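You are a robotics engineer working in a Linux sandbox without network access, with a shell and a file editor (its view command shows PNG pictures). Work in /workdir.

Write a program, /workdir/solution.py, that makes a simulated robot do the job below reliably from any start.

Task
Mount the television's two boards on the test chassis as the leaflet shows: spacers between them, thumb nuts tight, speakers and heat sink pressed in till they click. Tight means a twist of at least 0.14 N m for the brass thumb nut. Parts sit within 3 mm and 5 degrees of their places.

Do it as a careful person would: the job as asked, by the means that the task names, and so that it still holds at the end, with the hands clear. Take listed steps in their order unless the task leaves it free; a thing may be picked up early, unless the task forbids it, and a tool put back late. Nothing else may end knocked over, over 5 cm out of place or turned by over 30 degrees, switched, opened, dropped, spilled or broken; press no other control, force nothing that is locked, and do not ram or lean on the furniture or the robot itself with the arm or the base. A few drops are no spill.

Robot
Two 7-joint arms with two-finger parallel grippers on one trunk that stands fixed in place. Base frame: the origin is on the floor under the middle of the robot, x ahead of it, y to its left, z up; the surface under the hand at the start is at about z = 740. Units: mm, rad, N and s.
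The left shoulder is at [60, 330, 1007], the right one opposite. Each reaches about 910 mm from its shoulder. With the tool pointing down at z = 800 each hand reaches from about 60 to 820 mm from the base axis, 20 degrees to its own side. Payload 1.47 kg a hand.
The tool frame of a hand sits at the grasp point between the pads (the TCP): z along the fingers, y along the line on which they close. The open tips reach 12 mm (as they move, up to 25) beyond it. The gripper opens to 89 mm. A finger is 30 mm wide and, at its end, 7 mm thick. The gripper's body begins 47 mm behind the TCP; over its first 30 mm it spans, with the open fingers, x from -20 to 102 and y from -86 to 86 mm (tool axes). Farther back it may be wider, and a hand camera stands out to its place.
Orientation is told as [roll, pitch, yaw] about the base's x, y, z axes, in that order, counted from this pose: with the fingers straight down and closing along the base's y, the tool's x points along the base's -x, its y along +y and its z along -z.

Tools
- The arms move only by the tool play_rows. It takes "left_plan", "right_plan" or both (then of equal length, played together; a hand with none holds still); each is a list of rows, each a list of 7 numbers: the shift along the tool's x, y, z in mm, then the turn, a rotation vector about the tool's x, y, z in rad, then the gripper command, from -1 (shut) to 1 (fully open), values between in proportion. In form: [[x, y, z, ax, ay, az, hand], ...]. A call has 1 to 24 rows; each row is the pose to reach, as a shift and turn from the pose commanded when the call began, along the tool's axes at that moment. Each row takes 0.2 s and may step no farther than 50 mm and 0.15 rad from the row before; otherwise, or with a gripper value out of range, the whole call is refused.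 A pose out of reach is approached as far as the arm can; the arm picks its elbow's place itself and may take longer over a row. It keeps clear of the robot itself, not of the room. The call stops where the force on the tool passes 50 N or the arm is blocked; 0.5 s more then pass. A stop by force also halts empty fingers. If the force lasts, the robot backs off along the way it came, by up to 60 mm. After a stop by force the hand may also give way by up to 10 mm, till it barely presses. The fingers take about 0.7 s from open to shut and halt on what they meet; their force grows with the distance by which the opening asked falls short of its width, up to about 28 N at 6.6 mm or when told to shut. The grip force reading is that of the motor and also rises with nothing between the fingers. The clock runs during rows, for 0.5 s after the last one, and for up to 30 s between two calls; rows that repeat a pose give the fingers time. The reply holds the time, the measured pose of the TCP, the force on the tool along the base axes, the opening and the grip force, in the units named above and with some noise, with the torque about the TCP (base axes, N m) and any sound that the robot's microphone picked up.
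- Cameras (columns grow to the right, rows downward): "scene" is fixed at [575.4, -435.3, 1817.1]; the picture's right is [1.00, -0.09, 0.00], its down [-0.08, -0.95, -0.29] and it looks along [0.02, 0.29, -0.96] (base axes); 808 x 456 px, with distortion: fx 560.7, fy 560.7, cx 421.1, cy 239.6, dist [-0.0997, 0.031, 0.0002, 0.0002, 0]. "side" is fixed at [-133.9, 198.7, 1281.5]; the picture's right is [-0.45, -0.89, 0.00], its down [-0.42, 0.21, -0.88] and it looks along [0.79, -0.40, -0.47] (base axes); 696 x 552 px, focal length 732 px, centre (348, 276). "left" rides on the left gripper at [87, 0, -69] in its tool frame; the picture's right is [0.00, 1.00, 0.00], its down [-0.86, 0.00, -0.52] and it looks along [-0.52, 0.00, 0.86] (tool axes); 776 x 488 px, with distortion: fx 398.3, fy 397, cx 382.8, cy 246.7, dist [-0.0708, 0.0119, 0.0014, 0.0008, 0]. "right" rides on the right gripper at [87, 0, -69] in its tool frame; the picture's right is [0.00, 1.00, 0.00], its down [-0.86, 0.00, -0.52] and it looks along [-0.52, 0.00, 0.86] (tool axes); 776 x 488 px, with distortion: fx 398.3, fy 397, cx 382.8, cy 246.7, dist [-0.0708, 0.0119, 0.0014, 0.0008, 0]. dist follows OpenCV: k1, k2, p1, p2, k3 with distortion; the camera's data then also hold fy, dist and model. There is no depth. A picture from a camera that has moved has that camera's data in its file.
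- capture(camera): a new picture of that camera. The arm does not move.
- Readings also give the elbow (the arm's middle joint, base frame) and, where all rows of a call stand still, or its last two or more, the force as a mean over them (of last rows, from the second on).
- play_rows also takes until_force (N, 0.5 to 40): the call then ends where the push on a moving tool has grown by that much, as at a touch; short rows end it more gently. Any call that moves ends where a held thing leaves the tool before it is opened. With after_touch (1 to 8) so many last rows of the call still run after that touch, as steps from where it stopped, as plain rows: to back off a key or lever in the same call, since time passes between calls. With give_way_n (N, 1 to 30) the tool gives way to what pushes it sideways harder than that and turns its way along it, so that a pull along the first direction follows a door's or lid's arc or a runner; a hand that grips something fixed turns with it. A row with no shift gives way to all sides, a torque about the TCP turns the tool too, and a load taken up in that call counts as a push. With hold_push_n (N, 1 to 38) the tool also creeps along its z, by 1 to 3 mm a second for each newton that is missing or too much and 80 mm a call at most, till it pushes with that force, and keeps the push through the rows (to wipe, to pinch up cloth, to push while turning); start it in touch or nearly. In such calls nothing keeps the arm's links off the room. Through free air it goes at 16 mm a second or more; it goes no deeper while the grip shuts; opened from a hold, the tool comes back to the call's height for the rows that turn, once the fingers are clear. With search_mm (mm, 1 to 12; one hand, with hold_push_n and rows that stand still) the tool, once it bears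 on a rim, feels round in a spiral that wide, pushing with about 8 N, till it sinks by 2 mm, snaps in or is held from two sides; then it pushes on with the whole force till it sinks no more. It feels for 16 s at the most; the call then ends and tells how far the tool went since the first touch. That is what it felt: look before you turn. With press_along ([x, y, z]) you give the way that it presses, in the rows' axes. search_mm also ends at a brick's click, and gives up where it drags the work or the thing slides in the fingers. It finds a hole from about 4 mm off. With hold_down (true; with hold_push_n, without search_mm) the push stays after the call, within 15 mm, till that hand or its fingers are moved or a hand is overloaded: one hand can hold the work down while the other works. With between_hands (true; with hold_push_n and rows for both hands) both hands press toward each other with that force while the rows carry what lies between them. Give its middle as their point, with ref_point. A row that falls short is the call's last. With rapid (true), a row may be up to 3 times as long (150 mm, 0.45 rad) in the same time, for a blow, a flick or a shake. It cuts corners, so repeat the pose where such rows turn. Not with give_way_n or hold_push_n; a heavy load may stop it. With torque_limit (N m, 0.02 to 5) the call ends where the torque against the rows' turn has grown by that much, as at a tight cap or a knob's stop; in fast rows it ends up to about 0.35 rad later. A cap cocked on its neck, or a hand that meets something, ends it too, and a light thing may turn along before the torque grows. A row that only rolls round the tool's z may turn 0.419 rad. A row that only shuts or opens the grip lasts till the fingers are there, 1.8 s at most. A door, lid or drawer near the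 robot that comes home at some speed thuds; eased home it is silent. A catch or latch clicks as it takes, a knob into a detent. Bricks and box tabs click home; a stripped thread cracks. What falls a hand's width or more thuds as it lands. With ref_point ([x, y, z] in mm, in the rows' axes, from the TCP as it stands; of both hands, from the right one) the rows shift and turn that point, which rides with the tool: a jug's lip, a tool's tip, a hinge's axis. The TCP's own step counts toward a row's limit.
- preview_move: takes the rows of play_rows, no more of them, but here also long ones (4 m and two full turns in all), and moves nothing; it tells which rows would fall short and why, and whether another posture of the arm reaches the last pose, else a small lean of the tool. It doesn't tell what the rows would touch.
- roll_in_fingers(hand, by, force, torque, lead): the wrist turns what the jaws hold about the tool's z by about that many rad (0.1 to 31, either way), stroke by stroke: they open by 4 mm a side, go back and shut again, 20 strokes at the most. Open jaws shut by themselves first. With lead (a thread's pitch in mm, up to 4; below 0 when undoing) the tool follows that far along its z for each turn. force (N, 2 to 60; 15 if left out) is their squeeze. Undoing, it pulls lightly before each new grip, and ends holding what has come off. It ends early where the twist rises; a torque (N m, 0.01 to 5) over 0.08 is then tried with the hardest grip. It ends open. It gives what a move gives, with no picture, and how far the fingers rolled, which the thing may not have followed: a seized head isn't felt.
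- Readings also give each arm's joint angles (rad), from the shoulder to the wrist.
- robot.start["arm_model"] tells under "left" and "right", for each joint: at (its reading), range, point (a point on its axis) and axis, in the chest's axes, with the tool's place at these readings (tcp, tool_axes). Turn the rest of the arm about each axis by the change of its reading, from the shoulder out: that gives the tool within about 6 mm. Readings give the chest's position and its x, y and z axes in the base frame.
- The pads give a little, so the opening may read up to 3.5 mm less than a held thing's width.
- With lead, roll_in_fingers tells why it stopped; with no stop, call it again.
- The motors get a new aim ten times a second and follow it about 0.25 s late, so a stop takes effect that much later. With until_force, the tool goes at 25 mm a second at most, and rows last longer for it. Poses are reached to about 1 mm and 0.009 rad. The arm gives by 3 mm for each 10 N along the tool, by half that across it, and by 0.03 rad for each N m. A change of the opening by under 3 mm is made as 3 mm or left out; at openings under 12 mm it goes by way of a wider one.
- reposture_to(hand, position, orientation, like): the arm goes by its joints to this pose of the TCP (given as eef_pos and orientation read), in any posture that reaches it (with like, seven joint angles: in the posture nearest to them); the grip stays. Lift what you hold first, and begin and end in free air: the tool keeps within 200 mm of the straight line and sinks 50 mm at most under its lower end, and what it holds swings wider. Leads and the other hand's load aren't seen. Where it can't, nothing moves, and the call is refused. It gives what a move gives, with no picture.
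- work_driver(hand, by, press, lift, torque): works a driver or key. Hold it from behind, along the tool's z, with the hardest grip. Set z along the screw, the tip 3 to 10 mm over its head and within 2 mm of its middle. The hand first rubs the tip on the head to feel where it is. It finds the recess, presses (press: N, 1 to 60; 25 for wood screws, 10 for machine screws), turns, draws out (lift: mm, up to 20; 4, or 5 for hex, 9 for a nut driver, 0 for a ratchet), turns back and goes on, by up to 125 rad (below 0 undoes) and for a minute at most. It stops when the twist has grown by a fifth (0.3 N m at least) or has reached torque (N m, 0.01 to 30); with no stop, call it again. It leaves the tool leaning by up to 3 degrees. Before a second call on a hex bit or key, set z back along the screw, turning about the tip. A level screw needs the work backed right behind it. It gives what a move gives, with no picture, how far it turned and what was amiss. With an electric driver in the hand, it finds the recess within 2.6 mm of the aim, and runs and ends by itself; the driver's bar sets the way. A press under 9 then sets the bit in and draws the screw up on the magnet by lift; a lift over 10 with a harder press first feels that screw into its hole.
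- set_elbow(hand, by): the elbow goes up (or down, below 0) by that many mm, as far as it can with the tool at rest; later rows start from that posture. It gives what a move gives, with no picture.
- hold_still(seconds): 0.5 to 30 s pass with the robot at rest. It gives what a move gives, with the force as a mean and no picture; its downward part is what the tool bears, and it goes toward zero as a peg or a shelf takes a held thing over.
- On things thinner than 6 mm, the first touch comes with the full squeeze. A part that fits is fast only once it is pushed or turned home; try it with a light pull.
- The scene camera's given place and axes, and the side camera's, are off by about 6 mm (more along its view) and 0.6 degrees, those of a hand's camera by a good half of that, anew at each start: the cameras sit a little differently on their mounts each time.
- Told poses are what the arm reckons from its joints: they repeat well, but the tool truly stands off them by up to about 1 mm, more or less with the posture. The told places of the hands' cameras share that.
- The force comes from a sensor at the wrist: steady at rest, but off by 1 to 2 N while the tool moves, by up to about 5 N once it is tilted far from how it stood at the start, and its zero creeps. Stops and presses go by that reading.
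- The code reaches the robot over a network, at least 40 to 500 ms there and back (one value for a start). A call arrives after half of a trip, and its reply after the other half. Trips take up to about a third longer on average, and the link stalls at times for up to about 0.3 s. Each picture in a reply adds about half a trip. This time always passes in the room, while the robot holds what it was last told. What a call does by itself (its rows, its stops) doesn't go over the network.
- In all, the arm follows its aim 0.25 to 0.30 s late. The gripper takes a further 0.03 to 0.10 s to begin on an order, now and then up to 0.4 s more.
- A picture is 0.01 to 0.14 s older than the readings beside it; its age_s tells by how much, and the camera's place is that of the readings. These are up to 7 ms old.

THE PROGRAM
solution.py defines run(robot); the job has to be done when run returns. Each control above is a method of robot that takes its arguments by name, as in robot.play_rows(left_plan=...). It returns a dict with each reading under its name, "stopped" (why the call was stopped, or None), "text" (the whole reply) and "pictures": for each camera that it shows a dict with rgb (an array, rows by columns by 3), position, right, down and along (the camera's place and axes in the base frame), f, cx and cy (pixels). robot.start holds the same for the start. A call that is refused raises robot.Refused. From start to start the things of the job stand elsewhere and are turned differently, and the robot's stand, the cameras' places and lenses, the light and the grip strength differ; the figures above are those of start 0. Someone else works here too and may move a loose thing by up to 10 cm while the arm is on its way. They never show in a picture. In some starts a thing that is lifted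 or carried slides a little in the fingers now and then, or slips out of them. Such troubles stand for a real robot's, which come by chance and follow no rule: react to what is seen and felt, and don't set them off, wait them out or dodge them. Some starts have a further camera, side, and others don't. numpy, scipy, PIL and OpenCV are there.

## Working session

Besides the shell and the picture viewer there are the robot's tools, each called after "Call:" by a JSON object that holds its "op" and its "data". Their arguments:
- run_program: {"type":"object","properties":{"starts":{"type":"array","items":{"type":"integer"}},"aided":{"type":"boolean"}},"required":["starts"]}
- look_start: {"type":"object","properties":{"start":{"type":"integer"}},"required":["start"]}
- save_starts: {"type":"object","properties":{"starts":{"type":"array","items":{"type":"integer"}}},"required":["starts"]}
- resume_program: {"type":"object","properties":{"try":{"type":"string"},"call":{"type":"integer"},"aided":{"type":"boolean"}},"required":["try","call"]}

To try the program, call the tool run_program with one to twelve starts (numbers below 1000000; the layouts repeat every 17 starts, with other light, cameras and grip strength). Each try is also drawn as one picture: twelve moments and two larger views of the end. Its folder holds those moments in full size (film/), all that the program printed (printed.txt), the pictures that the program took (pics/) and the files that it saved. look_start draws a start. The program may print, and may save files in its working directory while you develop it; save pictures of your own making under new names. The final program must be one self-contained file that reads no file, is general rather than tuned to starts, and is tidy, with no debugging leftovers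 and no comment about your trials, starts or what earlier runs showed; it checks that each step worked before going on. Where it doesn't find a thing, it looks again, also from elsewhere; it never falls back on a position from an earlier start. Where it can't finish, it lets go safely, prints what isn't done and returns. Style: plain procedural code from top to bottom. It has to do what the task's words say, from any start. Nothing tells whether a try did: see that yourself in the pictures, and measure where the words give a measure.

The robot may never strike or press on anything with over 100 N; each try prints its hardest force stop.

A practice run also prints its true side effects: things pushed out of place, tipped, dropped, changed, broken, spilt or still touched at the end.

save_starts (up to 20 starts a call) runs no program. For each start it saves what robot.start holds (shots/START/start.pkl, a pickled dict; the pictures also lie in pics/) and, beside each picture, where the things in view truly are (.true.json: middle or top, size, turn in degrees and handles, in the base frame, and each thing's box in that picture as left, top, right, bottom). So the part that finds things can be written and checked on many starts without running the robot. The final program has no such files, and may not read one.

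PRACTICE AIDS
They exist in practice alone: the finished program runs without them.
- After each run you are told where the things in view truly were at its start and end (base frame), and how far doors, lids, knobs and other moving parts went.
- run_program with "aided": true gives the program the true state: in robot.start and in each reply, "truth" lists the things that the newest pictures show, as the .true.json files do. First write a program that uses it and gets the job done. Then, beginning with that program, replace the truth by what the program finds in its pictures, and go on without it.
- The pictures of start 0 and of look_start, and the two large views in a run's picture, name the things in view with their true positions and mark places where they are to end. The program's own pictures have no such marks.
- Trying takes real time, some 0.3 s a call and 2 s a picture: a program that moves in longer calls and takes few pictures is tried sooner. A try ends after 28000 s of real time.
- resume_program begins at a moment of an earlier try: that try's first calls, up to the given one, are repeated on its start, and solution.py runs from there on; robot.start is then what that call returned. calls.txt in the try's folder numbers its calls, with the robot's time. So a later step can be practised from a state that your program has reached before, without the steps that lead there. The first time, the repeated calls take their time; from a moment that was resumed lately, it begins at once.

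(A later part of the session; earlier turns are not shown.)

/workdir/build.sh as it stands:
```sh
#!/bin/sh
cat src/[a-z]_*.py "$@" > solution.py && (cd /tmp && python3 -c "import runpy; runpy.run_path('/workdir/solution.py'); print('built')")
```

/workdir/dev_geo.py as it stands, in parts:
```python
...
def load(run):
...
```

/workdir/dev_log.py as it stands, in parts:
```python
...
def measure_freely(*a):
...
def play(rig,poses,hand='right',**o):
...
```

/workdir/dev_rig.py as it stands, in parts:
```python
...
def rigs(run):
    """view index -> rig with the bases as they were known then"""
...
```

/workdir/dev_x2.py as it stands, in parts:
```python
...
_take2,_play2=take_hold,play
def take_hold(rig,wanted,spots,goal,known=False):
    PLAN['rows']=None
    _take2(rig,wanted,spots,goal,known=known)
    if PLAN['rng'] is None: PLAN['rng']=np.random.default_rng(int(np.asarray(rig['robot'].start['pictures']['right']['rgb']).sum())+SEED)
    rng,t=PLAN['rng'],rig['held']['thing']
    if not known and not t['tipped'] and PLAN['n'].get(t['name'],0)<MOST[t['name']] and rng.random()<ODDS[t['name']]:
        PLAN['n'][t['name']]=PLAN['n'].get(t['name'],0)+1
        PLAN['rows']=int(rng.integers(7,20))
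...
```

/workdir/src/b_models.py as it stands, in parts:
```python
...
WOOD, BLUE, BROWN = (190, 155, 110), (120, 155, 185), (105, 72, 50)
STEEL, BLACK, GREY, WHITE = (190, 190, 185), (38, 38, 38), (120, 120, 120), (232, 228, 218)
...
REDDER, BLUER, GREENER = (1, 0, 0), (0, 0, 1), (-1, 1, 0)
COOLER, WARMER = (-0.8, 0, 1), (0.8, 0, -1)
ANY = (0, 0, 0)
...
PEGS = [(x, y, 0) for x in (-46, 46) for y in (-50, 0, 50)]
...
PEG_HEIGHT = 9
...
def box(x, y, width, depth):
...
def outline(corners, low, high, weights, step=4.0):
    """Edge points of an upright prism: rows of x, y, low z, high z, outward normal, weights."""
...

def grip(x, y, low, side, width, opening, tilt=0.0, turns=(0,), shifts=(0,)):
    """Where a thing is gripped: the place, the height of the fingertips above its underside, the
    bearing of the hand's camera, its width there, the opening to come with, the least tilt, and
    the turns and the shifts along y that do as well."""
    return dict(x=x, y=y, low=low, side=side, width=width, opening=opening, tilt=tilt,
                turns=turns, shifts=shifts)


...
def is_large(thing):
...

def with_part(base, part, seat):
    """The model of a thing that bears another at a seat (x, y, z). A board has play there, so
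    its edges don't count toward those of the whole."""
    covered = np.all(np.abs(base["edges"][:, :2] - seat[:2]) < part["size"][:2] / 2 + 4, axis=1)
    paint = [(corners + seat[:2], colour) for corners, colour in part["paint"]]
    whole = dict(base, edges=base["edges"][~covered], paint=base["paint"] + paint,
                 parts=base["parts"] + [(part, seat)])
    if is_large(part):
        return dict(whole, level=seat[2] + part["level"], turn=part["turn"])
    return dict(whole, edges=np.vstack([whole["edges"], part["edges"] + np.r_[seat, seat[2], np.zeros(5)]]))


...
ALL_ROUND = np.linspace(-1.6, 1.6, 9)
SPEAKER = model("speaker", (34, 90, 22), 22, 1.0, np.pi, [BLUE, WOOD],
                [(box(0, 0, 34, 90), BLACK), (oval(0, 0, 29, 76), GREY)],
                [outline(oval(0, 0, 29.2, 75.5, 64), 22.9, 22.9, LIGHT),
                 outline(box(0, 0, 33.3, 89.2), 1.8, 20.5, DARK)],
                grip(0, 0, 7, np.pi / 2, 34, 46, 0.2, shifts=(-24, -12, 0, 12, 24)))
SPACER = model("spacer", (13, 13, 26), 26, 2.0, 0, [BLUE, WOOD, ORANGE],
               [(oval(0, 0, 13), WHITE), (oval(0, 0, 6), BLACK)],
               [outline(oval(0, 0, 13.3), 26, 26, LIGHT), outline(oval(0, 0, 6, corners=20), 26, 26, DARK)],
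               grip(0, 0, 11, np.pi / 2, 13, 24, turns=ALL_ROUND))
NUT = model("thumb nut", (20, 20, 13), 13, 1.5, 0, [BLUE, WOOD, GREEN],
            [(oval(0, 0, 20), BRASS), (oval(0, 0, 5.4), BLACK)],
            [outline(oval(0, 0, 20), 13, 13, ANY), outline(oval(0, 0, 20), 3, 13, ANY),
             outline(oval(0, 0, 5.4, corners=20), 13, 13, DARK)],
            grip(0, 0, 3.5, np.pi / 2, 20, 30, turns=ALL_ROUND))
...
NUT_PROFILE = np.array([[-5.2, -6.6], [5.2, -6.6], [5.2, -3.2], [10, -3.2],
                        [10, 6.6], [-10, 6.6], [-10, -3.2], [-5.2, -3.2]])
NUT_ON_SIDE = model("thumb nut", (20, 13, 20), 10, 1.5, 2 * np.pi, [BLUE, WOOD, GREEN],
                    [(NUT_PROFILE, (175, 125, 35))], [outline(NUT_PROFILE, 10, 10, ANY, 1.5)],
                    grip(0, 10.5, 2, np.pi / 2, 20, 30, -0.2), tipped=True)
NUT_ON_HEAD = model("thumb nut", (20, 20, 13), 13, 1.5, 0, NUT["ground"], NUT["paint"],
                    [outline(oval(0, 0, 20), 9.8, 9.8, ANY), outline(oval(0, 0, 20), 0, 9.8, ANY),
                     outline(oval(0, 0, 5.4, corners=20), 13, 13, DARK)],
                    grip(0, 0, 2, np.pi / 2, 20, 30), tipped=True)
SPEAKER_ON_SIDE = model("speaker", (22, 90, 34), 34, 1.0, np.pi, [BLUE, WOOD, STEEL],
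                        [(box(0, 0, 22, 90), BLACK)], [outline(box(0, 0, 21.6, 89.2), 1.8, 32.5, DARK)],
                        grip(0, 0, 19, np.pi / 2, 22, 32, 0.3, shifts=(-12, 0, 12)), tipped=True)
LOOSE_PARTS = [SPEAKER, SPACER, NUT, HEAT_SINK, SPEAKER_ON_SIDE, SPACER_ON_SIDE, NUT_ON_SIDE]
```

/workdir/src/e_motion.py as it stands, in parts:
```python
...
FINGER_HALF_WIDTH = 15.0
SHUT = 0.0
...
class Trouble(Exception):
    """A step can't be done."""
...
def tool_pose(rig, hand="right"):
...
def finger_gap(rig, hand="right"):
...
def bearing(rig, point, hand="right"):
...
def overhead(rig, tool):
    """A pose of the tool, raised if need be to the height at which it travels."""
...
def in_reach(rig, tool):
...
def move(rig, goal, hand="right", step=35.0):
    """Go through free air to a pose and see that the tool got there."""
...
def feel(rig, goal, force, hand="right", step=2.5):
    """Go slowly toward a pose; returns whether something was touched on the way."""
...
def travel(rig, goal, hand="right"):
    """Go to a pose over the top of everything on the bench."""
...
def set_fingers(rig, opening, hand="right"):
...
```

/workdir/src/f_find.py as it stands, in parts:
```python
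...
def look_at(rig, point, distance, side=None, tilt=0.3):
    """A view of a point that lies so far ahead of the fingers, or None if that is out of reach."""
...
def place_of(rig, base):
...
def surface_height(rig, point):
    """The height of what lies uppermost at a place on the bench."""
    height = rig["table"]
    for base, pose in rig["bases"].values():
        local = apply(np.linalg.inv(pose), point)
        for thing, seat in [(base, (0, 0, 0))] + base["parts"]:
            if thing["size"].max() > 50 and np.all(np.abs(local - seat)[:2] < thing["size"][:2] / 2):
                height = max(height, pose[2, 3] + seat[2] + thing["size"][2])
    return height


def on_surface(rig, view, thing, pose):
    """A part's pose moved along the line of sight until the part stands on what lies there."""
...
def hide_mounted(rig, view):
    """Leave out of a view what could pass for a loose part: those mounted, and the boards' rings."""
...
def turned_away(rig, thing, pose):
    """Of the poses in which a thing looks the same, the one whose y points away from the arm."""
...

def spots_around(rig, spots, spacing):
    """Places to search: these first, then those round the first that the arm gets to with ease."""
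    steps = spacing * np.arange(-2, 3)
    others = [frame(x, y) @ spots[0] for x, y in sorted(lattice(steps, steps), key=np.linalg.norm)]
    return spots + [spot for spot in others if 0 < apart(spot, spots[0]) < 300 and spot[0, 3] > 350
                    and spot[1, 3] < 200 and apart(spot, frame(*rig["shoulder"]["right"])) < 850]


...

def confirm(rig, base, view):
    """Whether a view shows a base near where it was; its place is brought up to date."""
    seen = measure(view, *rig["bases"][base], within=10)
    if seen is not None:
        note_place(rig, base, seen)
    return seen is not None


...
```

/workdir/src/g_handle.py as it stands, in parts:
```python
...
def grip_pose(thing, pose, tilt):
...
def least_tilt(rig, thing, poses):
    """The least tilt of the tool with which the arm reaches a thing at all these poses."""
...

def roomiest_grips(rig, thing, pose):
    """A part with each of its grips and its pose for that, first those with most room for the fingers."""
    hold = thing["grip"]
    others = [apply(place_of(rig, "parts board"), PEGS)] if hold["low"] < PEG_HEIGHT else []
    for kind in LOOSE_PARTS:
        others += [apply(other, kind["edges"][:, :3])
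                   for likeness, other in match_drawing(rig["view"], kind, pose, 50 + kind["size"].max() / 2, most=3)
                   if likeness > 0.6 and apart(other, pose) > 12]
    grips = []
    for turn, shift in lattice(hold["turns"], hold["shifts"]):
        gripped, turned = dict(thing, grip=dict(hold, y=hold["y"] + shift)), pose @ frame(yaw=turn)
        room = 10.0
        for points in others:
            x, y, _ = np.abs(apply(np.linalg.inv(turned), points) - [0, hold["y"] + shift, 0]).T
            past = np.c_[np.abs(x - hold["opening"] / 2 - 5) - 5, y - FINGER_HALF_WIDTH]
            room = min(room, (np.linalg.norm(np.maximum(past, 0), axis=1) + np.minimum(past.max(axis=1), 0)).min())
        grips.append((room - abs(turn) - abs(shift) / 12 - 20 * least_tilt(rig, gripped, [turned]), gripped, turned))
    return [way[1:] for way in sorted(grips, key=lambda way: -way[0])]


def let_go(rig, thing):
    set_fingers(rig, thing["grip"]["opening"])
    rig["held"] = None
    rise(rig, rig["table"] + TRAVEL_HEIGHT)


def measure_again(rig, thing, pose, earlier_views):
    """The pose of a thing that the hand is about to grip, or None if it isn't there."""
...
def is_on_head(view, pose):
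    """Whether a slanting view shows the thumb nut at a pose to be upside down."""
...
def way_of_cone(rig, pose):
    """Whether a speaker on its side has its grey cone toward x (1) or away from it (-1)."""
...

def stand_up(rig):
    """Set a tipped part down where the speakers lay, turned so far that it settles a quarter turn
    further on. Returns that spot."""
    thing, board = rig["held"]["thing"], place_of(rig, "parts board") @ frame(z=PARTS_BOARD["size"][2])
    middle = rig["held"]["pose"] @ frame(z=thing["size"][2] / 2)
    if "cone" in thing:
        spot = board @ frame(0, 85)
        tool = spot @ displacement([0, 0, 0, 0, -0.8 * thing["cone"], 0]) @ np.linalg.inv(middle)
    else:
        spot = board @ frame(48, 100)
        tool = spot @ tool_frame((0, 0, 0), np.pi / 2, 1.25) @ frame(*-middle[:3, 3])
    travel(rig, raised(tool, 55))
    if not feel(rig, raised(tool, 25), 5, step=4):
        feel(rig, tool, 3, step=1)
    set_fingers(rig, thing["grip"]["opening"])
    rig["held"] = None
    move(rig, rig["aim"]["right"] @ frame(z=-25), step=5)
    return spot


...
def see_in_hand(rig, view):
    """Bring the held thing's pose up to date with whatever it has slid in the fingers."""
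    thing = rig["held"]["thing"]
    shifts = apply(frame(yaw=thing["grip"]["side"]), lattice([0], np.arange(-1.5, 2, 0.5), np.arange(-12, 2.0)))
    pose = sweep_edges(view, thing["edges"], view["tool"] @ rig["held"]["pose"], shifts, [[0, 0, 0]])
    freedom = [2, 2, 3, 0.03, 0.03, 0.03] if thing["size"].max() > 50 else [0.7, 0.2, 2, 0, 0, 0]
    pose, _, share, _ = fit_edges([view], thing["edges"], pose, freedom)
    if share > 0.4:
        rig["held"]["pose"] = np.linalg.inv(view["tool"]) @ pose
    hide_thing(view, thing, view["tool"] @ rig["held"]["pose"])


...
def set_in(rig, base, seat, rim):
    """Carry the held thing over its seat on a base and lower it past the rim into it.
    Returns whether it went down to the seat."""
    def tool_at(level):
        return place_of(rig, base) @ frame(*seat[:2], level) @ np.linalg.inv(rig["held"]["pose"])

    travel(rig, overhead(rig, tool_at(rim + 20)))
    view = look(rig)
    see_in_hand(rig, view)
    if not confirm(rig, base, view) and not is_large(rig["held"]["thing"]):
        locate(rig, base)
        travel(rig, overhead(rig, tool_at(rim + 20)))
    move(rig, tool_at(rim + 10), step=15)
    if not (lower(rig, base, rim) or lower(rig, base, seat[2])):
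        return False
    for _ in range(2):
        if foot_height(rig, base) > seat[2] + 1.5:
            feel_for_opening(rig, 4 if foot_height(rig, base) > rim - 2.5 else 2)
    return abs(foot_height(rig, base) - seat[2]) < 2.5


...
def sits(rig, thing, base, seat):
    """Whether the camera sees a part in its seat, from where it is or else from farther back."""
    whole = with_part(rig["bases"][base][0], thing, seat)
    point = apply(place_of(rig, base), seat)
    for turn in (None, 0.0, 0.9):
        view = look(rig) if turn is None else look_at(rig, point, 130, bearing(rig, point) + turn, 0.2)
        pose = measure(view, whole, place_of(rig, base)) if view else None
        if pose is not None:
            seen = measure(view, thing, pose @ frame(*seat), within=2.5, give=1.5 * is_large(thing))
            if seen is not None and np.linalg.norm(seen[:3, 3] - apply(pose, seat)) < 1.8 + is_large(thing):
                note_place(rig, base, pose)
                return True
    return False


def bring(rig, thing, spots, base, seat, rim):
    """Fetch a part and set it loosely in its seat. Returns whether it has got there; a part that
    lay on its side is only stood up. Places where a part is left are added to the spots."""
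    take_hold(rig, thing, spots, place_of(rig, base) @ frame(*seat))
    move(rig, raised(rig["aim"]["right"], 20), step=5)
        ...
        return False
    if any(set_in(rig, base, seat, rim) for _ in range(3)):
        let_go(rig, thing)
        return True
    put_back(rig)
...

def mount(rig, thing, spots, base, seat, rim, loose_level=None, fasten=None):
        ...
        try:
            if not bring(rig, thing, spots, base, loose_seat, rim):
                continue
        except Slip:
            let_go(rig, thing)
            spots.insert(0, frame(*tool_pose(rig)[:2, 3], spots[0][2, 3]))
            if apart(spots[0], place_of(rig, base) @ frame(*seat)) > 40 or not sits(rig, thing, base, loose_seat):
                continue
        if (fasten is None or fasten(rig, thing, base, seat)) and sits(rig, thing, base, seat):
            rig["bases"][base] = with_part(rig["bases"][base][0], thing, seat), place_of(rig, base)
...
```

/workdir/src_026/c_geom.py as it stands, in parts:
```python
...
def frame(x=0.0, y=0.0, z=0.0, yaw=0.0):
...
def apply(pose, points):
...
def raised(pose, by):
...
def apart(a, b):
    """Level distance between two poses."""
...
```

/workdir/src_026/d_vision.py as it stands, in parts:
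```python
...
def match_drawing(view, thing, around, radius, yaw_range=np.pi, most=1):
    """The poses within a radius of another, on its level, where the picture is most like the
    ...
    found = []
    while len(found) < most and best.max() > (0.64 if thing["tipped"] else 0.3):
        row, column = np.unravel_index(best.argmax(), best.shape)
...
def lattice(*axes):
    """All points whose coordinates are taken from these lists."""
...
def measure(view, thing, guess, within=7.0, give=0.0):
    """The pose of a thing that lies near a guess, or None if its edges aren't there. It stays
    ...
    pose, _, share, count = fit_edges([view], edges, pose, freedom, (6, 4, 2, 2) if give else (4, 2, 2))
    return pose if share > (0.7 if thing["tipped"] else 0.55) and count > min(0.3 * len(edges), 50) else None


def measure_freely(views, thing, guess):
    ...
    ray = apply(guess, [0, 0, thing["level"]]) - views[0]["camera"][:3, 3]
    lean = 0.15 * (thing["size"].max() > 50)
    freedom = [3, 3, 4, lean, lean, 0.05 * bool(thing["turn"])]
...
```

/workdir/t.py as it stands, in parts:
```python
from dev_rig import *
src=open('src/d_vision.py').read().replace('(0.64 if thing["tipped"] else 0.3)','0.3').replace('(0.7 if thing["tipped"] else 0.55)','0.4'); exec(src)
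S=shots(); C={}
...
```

```bash
cd /workdir && cp -r src src_027 && python3 - <<'EOF'
import re
def sub(path, old, new):
    s = open(path).read()
    assert s.count(old) == 1, (path, old, s.count(old))
    open(path, "w").write(s.replace(old, new))

a = "src/b_models.py"
sub(a, '''def grip(x, y, low, side, width, opening, tilt=0.0, turns=(0,), shifts=(0,)):
    """Where a thing is gripped: the place, the height of the fingertips above its underside, the
    bearing of the hand's camera, its width there, the opening to come with, the least tilt, and
    the turns and the shifts along y that do as well."""
    return dict(x=x, y=y, low=low, side=side, width=width, opening=opening, tilt=tilt,
                turns=turns, shifts=shifts)
''', '''def grip(x, y, low, side, width, opening, tilt=0.0, turns=(0,), shifts=(0,), spare=4.0):
    """Where a thing is gripped: the place, the height of the fingertips above its underside, the
    bearing of the hand's camera, its width there, the opening to come with, the least tilt, and
    the turns, the shifts along y and the further height that do as well."""
    return dict(x=x, y=y, low=low, side=side, width=width, opening=opening, tilt=tilt,
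                turns=turns, shifts=shifts, spare=spare)
''')
sub(a, '''def with_part(base''', '''def is_small(thing):
    return thing["size"].max() < 50


def with_part(base''')
sub(a, '''COOLER, WARMER = (-0.8, 0, 1), (0.8, 0, -1)''', '''COOLER, WARMER, LESS_BLUE = (-0.8, 0, 1), (0.8, 0, -1), (0.4, 0, -1)''')
sub(a, '''np.pi, [BLUE, WOOD],
                [(box(0, 0, 34, 90), BLACK)''', '''np.pi, [BLUE, WOOD, STEEL],
                [(box(0, 0, 34, 90), BLACK)''')
sub(a, '''shifts=(-24, -12, 0, 12, 24)))''', '''shifts=(-24, -12, 0, 12, 24), spare=8))''')
sub(a, '''13, 24, turns=ALL_ROUND))''', '''13, 24, turns=ALL_ROUND, spare=8))''')
sub(a, '''outline(NUT_PROFILE, 10, 10, ANY, 1.5)''', '''outline(NUT_PROFILE, 10, 10, LESS_BLUE, 1.5)''')
sub(a, '''1.0, np.pi, [BLUE, WOOD, STEEL],
                        [(box(0, 0, 22, 90)''', '''1.0, np.pi, SPEAKER["ground"],
                        [(box(0, 0, 22, 90)''')

d = "src/d_vision.py"
sub(d, '''(0.64 if thing["tipped"] else 0.3)''', '''(0.45 if thing["tipped"] else 0.3)''')
sub(d, '''    return pose if share > (0.7 if thing["tipped"] else 0.55) and count > min(0.3 * len(edges), 50) else None
''', '''    enough = 0.72 * len(edges) if thing["tipped"] else min(0.3 * len(edges), 50)
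    return pose if share > 0.55 and count > enough else None
''')
sub(d, '''lean = 0.15 * (thing["size"].max() > 50)''', '''lean = 0.0 if is_small(thing) else 0.15''')

f = "src/f_find.py"
sub(f, '''if thing["size"].max() > 50 and np.all''', '''if not is_small(thing) and np.all''')
s = open(f).read()
i, j = s.index("def spots_around"), s.index("def confirm")
s = s[:i] + '''def nearest_spots(rig, points, spot):
    """The places on the bench at these points that the arm gets to with ease, nearest to a spot first."""
    spots = [frame(*point[:2], surface_height(rig, point)) for point in points
             if point[0] > 350 and point[1] < 200 and np.linalg.norm((point - rig["shoulder"]["right"])[:2]) < 850]
    return sorted(spots, key=lambda other: apart(other, spot))


def find(rig, thing, spots):
    """The pose of a large thing, looked for at these spots and then beside the first."""
    beside = apply(frame(*spots[0][:3, 3], bearing(rig, spots[0][:3, 3])), lattice([-80], [-170, 0, 170], [0]))
    for spot in spots + nearest_spots(rig, beside, spots[0]):
        view = look_at(rig, apply(spot, [0, 0, thing["level"]]), 250)
        for likeness, guess in match_drawing(view, thing, spot, 260, most=6) if view else []:
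            pose = measure(view, thing, guess, within=12, give=3)
            if pose is None and likeness > 0.45:
                pose = measure_freely([view], thing, guess)
            if pose is not None:
                return turned_away(rig, thing, pose)
    raise Trouble(f"no {thing['name']} is to be found")


def sightings(rig, view, forms, spot, radius):
    """Where a view seems to show a loose part in one of these forms, as (likeness, form, pose)."""
    if view is None:
        return
    hide_mounted(rig, view)
    for form in forms:
        for likeness, guess in match_drawing(view, form, spot, radius, most=12 if form["tipped"] else 6):
            guess = on_surface(rig, view, form, guess)
            pose = measure(view, form, guess)
            if pose is None and not is_small(form):
                pose = measure_freely([view], form, guess)
            if pose is not None:
                yield likeness, form, pose


def find_part(rig, part, spots):
    """The form and pose of a loose part: an upright one at these spots, or else any on the bench.
    A small part that may be tipped is told apart by a close look straight down."""
    forms = [form for form in LOOSE_PARTS if form["name"] == part["name"]]
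    bench = apply(rig["chassis home"], lattice(np.arange(-280, 281, 140), [-170, -50, 70], [0]))
    searches = [(spot, [part]) for spot in spots]
    searches += [(spot, forms) for spot in spots + nearest_spots(rig, bench, spots[0])]
    for spot, wanted in searches:
        view = look_at(rig, apply(spot, [0, 0, part["level"]]), 150)
        for likeness, form, pose in sightings(rig, view, wanted, spot, 130):
            if is_small(part) and len(forms) > 1 and (form["tipped"] or likeness < 0.8):
                close = look_at(rig, apply(pose, [0, 0, 10]), 100, tilt=0.475)
                likeness, form, pose = max(sightings(rig, close, forms, pose, 15), key=lambda seen: seen[0],
                                           default=(0, part, None))
                if likeness < 0.55 and not form["tipped"]:
                    continue
            return form, turned_away(rig, form, pose)
    raise Trouble(f"no {part['name']} is to be found")


''' + s[j:]
open(f, "w").write(s)

g = "src/g_handle.py"
s = open(g).read()
i, j = s.index("def roomiest_grips"), s.index("def let_go")
s = s[:i] + '''def roomiest_grips(rig, thing, pose):
    """A part with each of its grips and its pose for that, first those with most room for the fingers."""
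    hold = thing["grip"]
    others = [apply(place_of(rig, "parts board"), PEGS)] if hold["low"] < PEG_HEIGHT else []
    for kind in LOOSE_PARTS:
        others += [apply(other, kind["edges"][:, :3])
                   for likeness, other in match_drawing(rig["view"], kind, pose, 50 + kind["size"].max() / 2, most=3)
                   if likeness > (0.64 if kind["tipped"] else 0.6) and apart(other, pose) > 12]
    grips = []
    for turn, shift, opening in lattice(hold["turns"], hold["shifts"], [hold["opening"], hold["width"] + 4]):
        gripped, turned = dict(thing, grip=dict(hold, y=hold["y"] + shift, opening=opening)), pose @ frame(yaw=turn)
        room = 10.0
        for points in others:
            x, y, _ = np.abs(apply(np.linalg.inv(turned), points) - [0, hold["y"] + shift, 0]).T
            past = np.c_[np.abs(x - opening / 2 - 5) - 5, y - FINGER_HALF_WIDTH]
            room = min(room, (np.linalg.norm(np.maximum(past, 0), axis=1) + np.minimum(past.max(axis=1), 0)).min())
        room = min(room, 2 * (opening - hold["width"]) - 6)
        grips.append((room - abs(turn) - abs(shift) / 12 - 20 * least_tilt(rig, gripped, [turned]), gripped, turned))
    return [way[1:] for way in sorted(grips, key=lambda way: -way[0])]


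''' + s[j:]
i, j = s.index("def take_hold"), s.index("def stand_up")
s = s[:i] + '''def close_on(rig, thing, pose, tilt):
    """Go down over a thing and shut the fingers, also where they are held up a little short of
    the grip. Returns whether they hold it."""
    tool = grip_pose(thing, pose, tilt)
    move(rig, grip_pose(thing, pose @ frame(z=45), tilt), step=15)
    if feel(rig, tool, 6, step=4):
        if tool_pose(rig)[2, 3] - tool[2, 3] > thing["grip"]["spare"]:
            return False
        play(rig, [raised(rig["aim"]["right"], 0.7)])
    set_fingers(rig, SHUT)
    if abs(finger_gap(rig) - thing["grip"]["width"]) > 2.5:
        return False
    rig["held"] = dict(thing=thing, pose=np.linalg.inv(tool_pose(rig)) @ pose, origin=tool_pose(rig))
    return True


def take_hold(rig, wanted, spots, goal, known=False):
    """Find a thing, unless it is known to be at the first spot, and grip it so that it can be
    brought to a goal. After a grip that fails, the next best is tried."""
    failures = 0
    for attempt in range(10):
        set_fingers(rig, wanted["grip"]["opening"])
        if known and not attempt:
            thing, pose, views = wanted, spots[0], []
        elif is_large(wanted):
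            thing, pose, views = wanted, find(rig, wanted, spots), [rig["view"]]
        else:
            grips = roomiest_grips(rig, *find_part(rig, wanted, spots))
            (thing, pose), views = grips[failures % len(grips)], [rig["view"]]
        spots = [pose] + spots
        if wanted is SPEAKER and thing["tipped"]:
            thing = dict(thing, cone=way_of_cone(rig, pose))
        tilt = least_tilt(rig, thing, [pose] if thing["tipped"] else [pose, goal])
        if tilt == np.inf:
            raise Trouble(f"the {thing['name']} is out of reach")
        if tilt < 0 and failures and in_reach(rig, grip_pose(thing, pose, 0)):
            tilt = 0.0
        hover = grip_pose(thing, pose @ frame(z=45), tilt)
        travel(rig, overhead(rig, hover))
        if not feel(rig, hover, 6, step=5):
            pose = pose if thing["tipped"] else measure_again(rig, thing, pose, views)
            if pose is None:
                continue
            if wanted is NUT and not thing["tipped"] and is_on_head(rig["view"], pose):
                thing = NUT_ON_HEAD
            set_fingers(rig, thing["grip"]["opening"])
            if close_on(rig, thing, pose, tilt):
                return
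        failures += 1
        let_go(rig, thing)
    raise Trouble(f"the {wanted['name']} can't be gripped")


''' + s[j:]
open(g, "w").write(s)
sub(g, '''[2, 2, 3, 0.03, 0.03, 0.03] if thing["size"].max() > 50 else [0.7, 0.2, 2, 0, 0, 0]''',
       '''[0.7, 0.2, 2, 0, 0, 0] if is_small(thing) else [2, 2, 3, 0.03, 0.03, 0.03]''')
sub(g, '''    move(rig, tool_at(rim + 10), step=15)
''', '''    if feel(rig, tool_at(rim + 10), 6, step=5):
        return False
    move(rig, tool_at(rim + 10))
''')
sub(g, '''for _ in range(3)):
        let_go''', '''for _ in range(2)):
        let_go''')
sub(g, '''    """Whether the camera sees a part in its seat, from where it is or else from farther back."""''',
       '''    """Whether a slanting view shows a part in its seat, from where the hand is or else from farther back."""''')
sub(g, '''        pose = measure(view, whole, place_of(rig, base)) if view else None
''', '''        slanting = view and apart(view["camera"], frame(*point)) > 30
        pose = measure(view, whole, place_of(rig, base)) if slanting else None
''')
sub(g, '''            if not bring(rig, thing, spots, base, loose_seat, rim):
                continue
        except Slip:
            let_go(rig, thing)
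            spots.insert(0, frame(*tool_pose(rig)[:2, 3], spots[0][2, 3]))
            if apart(spots[0], place_of(rig, base) @ frame(*seat)) > 40 or not sits(rig, thing, base, loose_seat):
                continue
''', '''            brought = bring(rig, thing, spots, base, loose_seat, rim)
        except Slip:
            brought = False
            let_go(rig, thing)
            spots.insert(0, frame(*tool_pose(rig)[:2, 3], spots[0][2, 3]))
        if not (brought or sits(rig, thing, base, loose_seat)):
            continue
''')
EOF
cat dev_log.py dev_x2.py dev_rig.py; ./build.sh
```

```text
# ---- development logging
import pickle, time, traceback
np.set_printoptions(precision=1,suppress=True,linewidth=220)
T0=time.time(); LOG=[]; RIG=[None]; OUT=open('trace.txt','w')
def say(*a):
    t=RIG[0]['now'].get('time_s') if RIG[0] else 0
    print(f'[{t} {time.time()-T0:.0f}]',*a,file=OUT,flush=True)
def fmt(x):
    if isinstance(x,np.ndarray) and x.shape==(4,4): return f"<{x[0,3]:.1f} {x[1,3]:.1f} {x[2,3]:.1f} {np.degrees(yaw_of(x)):.1f}d>"
    if isinstance(x,dict): return (x.get('name') and x['name']+'~'*x['tipped']+(f"+{x['grip']['y']:.0f}" if x['name']=='speaker' else '')) or (f"view{x['n']}" if 'n' in x else '')
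    if isinstance(x,(list,tuple)): return '['+' '.join(fmt(y) for y in x[:4])+']'
    if isinstance(x,float): return f'{x:.2f}'
    if callable(x): return x.__name__
    return str(x)
def traced(name,before=False):
    f=globals()[name]
    def g(*a,**k):
        if before: say(name,*map(fmt,a),'...')
        r=f(*a,**k)
        if name!='match_drawing' or len(r): say(' ',name,*map(fmt,a),'->',fmt(r))
        return r
    g.__name__=name; globals()[name]=g
for n in 'measure measure_freely lower roomiest_grips sits match_drawing is_on_head way_of_cone'.split(): traced(n)
for n in 'find find_part stand_up take_hold slide set_in press_in screw_down mount put_back'.split(): traced(n,True)
_look,_command,_make_rig,_run,_fit=look,command,make_rig,run,fit_edges
def fit_edges(views,edges,pose,freedom,*a,**k):
    r=_fit(views,edges,pose,freedom,*a,**k); d=difference(pose,r[0])
    if not QUIET[0]: say('    fit',fmt(views),f'share {r[2]:.2f} n {r[3]}/{len(edges)}',d[:3],1000*d[3:],*([difference(np.eye(4),r[1])*[1,1,1,1e3,1e3,1e3]] if len(views)>1 else []))
    return r
def look(rig):
    v=_look(rig); v['n']=len(LOG)
    LOG.append(dict(v,gap=finger_gap(rig),rgb=cv2.imencode('.jpg',v['rgb'].round().astype(np.uint8),[1,97,cv2.IMWRITE_JPEG_SAMPLING_FACTOR,cv2.IMWRITE_JPEG_SAMPLING_FACTOR_444])[1],usable=None)); return v
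def command(rig,control,**a):
    r=_command(rig,control,**a)
    rest=[l[:330] for l in r['text'].split('\n') if not l.startswith(('left','right_','right joints','chest','time_s'))]
    rest=[l.replace("the force on the tool changed by as much as was asked; the commanded pose now lies on the row's line, as far along as the tool got","TOUCH") for l in rest]
    if rest or 'until_force' in a or abs(r['right_contact_force'][2])>6: say('      cmd',control,{k:v for k,v in a.items() if 'plan' not in k and k!='press_along'},r['right_eef_pos'],r['right_contact_force'],r['right_finger_gap'],rest)
    return r
_see,_play,_mf=see_in_hand,play,measure_freely
QUIET=[0]
def measure_freely(*a):
    QUIET[0]=1
    try: return _mf(*a)
    finally: QUIET[0]=0
def see_in_hand(rig,view):
    h=rig['held']['pose']; _see(rig,view); d=difference(h,rig['held']['pose']); say('  inhand',rig['held']['thing']['name'],fmt(view),d[:3],1000*d[3:])
def play(rig,poses,hand='right',**o):
    r=_play(rig,poses,hand,**o); d=difference(poses[-1],tool_pose(rig,hand))
    if not r and not o and (np.linalg.norm(d[:3])>1.5 or np.linalg.norm(d[3:])>.02): say('      miss',len(poses),fmt(poses[-1]),d[:3],1000*d[3:],rig['now'][hand+'_joint angles'])
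    return r
def make_rig(robot):
    RIG[0]=_make_rig(robot); return RIG[0]
def run(robot):
    try: _run(robot)
    except Exception: traceback.print_exc(); print(traceback.format_exc())
    finally: pickle.dump(LOG,open('log.pkl','wb')); print('table',RIG[0]['table'],'cpu',round(time.process_time()),'views',len(LOG),'real',round(time.time()-T0),time.ctime(T0))

# ---- fault injection: drop parts on purpose
PLAN={'rows':None,'rng':None,'n':{}}
ODDS={'speaker':.7,'supply board':.2,'signal board':.1,'spacer':.3,'thumb nut':.3,'heat sink':.4}
MOST={'speaker':1,'supply board':1,'signal board':1,'spacer':1,'thumb nut':1,'heat sink':1}
_take2,_play2=take_hold,play
def take_hold(rig,wanted,spots,goal,known=False):
    PLAN['rows']=None
    _take2(rig,wanted,spots,goal,known=known)
    if PLAN['rng'] is None: PLAN['rng']=np.random.default_rng(int(np.asarray(rig['robot'].start['pictures']['right']['rgb']).sum())+SEED)
    rng,t=PLAN['rng'],rig['held']['thing']
    if not known and not t['tipped'] and PLAN['n'].get(t['name'],0)<MOST[t['name']] and rng.random()<ODDS[t['name']]:
        PLAN['n'][t['name']]=PLAN['n'].get(t['name'],0)+1
        PLAN['rows']=int(rng.integers(7,20))
def play(rig,poses,hand='right',**o):
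    if PLAN['rows'] is not None and rig['held']:
        if len(poses)>PLAN['rows']:
            k=PLAN['rows']; PLAN['rows']=None
            t=rig['held']['thing']; rig['held']=None
            g=float(np.interp(t['grip']['width']+5,[0,21.5,44.8,88.8],[-1,-.5,0,1]))
            if t['name']=='speaker' and ROLL:
                _play2(rig,poses[:k+1]); a=overhead(rig,rig['aim'][hand]); rng=PLAN['rng']
                p=frame(*a[:3,3],bearing(rig,a[:3,3])+rng.uniform(-.5,.5))@frame(0,-10,5)@displacement([0,0,0,rng.choice([-1.3,1.3]),0,0])@tool_frame((0,0,0),0,.7)
                rise(rig,a[2,3]); _play2(rig,path_to(rig,p,hand,25)); set_fingers(rig,50); _play2(rig,path_to(rig,a,hand,25))
            else:
                rows=[[*map(float,difference(rig['aim'][hand],p)),-1.0 if i<k else g] for i,p in enumerate(poses[:k+1])][:23]
                rows[-1][-1]=g
                command(rig,'play_rows',right_plan=rows+[rows[-1]]); rig['aim'][hand]=tool_pose(rig); rig['opening'][hand]=t['grip']['width']+5
            say('INJECT',t['name'],fmt(tool_pose(rig))); raise Slip('injected')
        PLAN['rows']-=len(poses)
    return _play2(rig,poses,hand,**o)
def screw_down(rig,thing,base,seat): return True
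NUT_FOOT=THREAD_TOP
SEED=0; ROLL=True
from dev_crop import *
KIND={'speaker':SPEAKER,'supply board':SUPPLY,'spacer':SPACER,'signal board':SIGNAL,'thumb nut':NUT}
def pose_of(s):
    return P(*[float(x) for x in s.replace('d','').split()])
def rigs(run):
    """view index -> rig with the bases as they were known then"""
    out={}; ch=pb=rest=None; model=CHASSIS
    for l in open(f'/workdir/runs/{run}/trace.txt'):
        m=re.search(r'measure view\d+ chassis <.*> -> <(.*)>',l)
        if m: ch=pose_of(m[1])
        m=re.search(r'find  parts board .* -> <(.*)>',l)
        if m: pb=pose_of(m[1])
        m=re.search(r'mount  (.*?)(\+0)? \[.* chassis \[(.*?)\].*-> None',l)
        if m: model=with_part(model,KIND[m[1]],tuple(float(x) for x in m[3].split()))
        m=re.search(r'view(\d+)',l)
        if m and pb is not None and int(m[1]) not in out:
            z=ch[2,3]
            out[int(m[1])]=dict(table=z,bases={'chassis':(model,ch),'parts board':(PARTS_BOARD,frame(*pb[:2,3],z,yaw_of(pb)))})
    return out
built
```

```bash
cd /workdir && python3 - <<'EOF'
def sub(path, old, new):
    s = open(path).read()
    assert s.count(old) == 1, (path, old, s.count(old))
    open(path, "w").write(s.replace(old, new))
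sub("src/g_handle.py", '''        feel(rig, tool, 3, step=1)
    set_fingers(rig, thing["grip"]["opening"])
''', '''        feel(rig, tool, 3, step=1)
    set_fingers(rig, thing["grip"]["width"] + 11)
''')
sub("dev_x2.py", "if t['name']=='speaker' and ROLL:", "if t['name']=='speaker' and ROLL and rig['bases']['chassis'][0]['parts']:")
sub("dev_x2.py", "ODDS={'speaker':.7,", "ODDS={'speaker':.45,")
sub("dev_log.py", "for n in 'measure measure_freely lower", "for n in 'measure measure_freely close_on lower")
sub("dev_log.py", "(f\"+{x['grip']['y']:.0f}\" if x['name']=='speaker' else '')", "(f\"+{x['grip']['y']:.0f}\" if x['name']=='speaker' else '')+('!' if x['grip'] and x['grip']['opening']-x['grip']['width']<5 else '')")
EOF
./build.sh; cat dev_geo.py dev_crop.py | head -80; ls runs | tail -30
```

```text
built
import pickle,glob,sys,time
exec(''.join(open(f).read() for f in sorted(glob.glob('/workdir/src/[a-z]_*.py'))))
import devlib
from dev_mont import mont
np.set_printoptions(precision=2,suppress=True,linewidth=200)
def load(run):
    L=pickle.load(open(f'/workdir/runs/{run}/log.pkl','rb'))
    class Lazy:
        def __len__(s): return len(L)
        def __getitem__(s,i):
            v=dict(L[i]); v['rgb']=(cv2.imdecode(v['rgb'],1) if v['rgb'].ndim<3 else v['rgb']).astype(np.float32)
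            v['usable']=np.ones(v['rgb'].shape[:2],np.float32); hide_fingers(v,v['gap']); return v
    return Lazy()
def P(x,y,z,d=0): return frame(x,y,z,np.radians(d))
def overlay(v,edges=None,pose=None,cam=None,reach=2):
    im=v['rgb'][...,::-1].copy()
    if edges is not None: im[v['usable']<1]=im[v['usable']<1]*0.7+[60,0,0]
    im=np.clip(im,0,255).astype(np.uint8)
    if edges is not None:
        pts,px,ac,f=find_edges(v,edges,pose,v['camera'] if cam is None else cam,reach)
        pp=project(v,apply(pose,pts),cam)
        for a,b,ok in zip(pp,px,f):
            cv2.circle(im,tuple((a*16).astype(int)),16,(0,255,0) if ok and np.linalg.norm(a-b)<1.3 else (0,0,255),-1,cv2.LINE_AA,4)
    cv2.putText(im,str(v.get('n','')),(5,20),0,.6,(0,255,255),2)
    return im
if __name__=='__main__':
    L=load(sys.argv[1]); ids=[int(a) for a in sys.argv[2:]]
    mont([overlay(L[i]) for i in ids],'/workdir/v/a.png',2 if len(ids)<5 else 3,776 if len(ids)<5 else 600)
from dev_geo import *
import re,ast
def shots(pref='025'):
    out=[]
    for d in sorted(glob.glob(f'/workdir/runs/{pref}*')):
        for l in open(d+'/trace.txt'):
            m=re.search(r"SHOT (\d) (\w+) (\d+) (\d+) (\d+) (\{.*\})",l)
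            if m: out.append((d.split('/')[-1],m[2],[int(m[i]) for i in (3,4,5)],ast.literal_eval(m[6])))
    return out
def crop(v,c,r=60,z=3,im=None):
    p=project(v,np.array([c],float))[0]
    im=overlay(v) if im is None else im
    return cv2.resize(cv2.getRectSubPix(im,(2*r,2*r),tuple(map(float,p))),None,fx=z,fy=z,interpolation=cv2.INTER_CUBIC)
if __name__=='__main__':
    S=[s for s in shots() if s[1]==sys.argv[1]]; ims=[]; C={}
    for run,k,ids,t in S[int(sys.argv[2]):int(sys.argv[3])]:
        L=C.setdefault(run,None) or load(run); C[run]=L
        for i in ids:
            im=crop(L[i],t['centre'],40,2.4); cv2.putText(im,f"{run[-2:]} {i} t{t['tilt']}",(3,14),0,.45,(0,255,255),1); ims.append(im)
    mont(ims,'/workdir/v/a.png',9,192)
024_start26
024_start27
024_start28
024_start31
025_start17
025_start18
025_start19
025_start20
025_start21
025_start23
026_start34
026_start35
026_start37
026_start38
026_start39
026_start41
026_start42
026_start46
026_start48
026_start50
027_start51
027_start53
027_start55
027_start57
027_start58
027_start60
027_start61
027_start62
027_start63
027_start64
```

```bash
cd /workdir && cat > t.py <<'EOF'
from dev_rig import *
def test(run,ids,part,spot):
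    L=load(run); R=rigs(run)
    for i in ids:
        rig=R[i]; v=L[i]
        forms=[f for f in LOOSE_PARTS if f['name']==part['name']]
        s=frame(*spot,surface_height(rig,np.r_[spot,0])); t=time.time()
        print(run,i,[(round(float(l),2),f['name']+'~'*f['tipped'],p[:3,3].round(1)) for l,f,p in sightings(rig,v,forms,s,130)],round(time.time()-t,1))
test('027_start51',[49,51],SPACER,(553,-33))
test('027_start61',[13,15],SPEAKER,(606,104))
test('027_start57',[14],SPEAKER,(676,37))
EOF
python3 t.py; grep -n "roomiest" runs/027_start64/trace.txt | head -4
```

```text
027_start51 49 [(0.57, 'spacer~', array([553.6, -34.8, 740.7]))] 2.9
027_start51 51 [(0.56, 'spacer~', array([553.5, -34.9, 740.7]))] 2.4
027_start61 13 [(0.41, 'speaker', array([602.3, 108.1, 745.3]))] 11.1
027_start61 15 [(0.41, 'speaker', array([602.3, 108. , 745.5]))] 8.4
027_start57 14 [(0.63, 'speaker', array([624.1,  29. , 750. ])), (0.63, 'speaker~', array([675.5,  37.1, 750. ]))] 14.5
30:[51.3 79]   roomiest_grips  speaker+0 <516.7 249.1 747.6 -44.7d> -> [[speaker+0 <516.7 249.1 747.6 -44.7d>] [speaker+-12 <516.7 249.1 747.6 -44.7d>] [speaker+12 <516.7 249.1 747.6 -44.7d>] [speaker+-24 <516.7 249.1 747.6 -44.7d>]]
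47:[75.8 129]   roomiest_grips  speaker+0 <527.8 221.0 747.6 -45.6d> -> [[speaker+12 <527.8 221.0 747.6 -45.6d>] [speaker+0 <527.8 221.0 747.6 -45.6d>] [speaker+24 <527.8 221.0 747.6 -45.6d>] [speaker+-12 <527.8 221.0 747.6 -45.6d>]]
63:[99.0 165]   roomiest_grips  speaker+0 <527.7 221.0 747.6 -45.6d> -> [[speaker+12 <527.7 221.0 747.6 -45.6d>] [speaker+0 <527.7 221.0 747.6 -45.6d>] [speaker+24 <527.7 221.0 747.6 -45.6d>] [speaker+-12 <527.7 221.0 747.6 -45.6d>]]
81:[121.6 199]   roomiest_grips  speaker+0 <527.9 221.2 747.6 -45.6d> -> [[speaker+12 <527.9 221.2 747.6 -45.6d>] [speaker+0 <527.9 221.2 747.6 -45.6d>] [speaker+24 <527.9 221.2 747.6 -45.6d>] [speaker+-12 <527.9 221.2 747.6 -45.6d>]]
```

```bash
cd /workdir && ./build.sh dev_log.py dev_x2.py && python3 dev_lint.py | grep -v "unused local"
```

```text
built
unused ['BLUER', 'REDDER', '_', 'clip_corners']
long 1197 131
long 1198 252
long 1211 124
long 1216 181
long 1220 204
long 1224 176
long 1225 235
long 1234 151
long 1237 178
long 1244 176
long 1254 137
long 1267 163
long 1268 125
long 1270 125
long 1272 143
```

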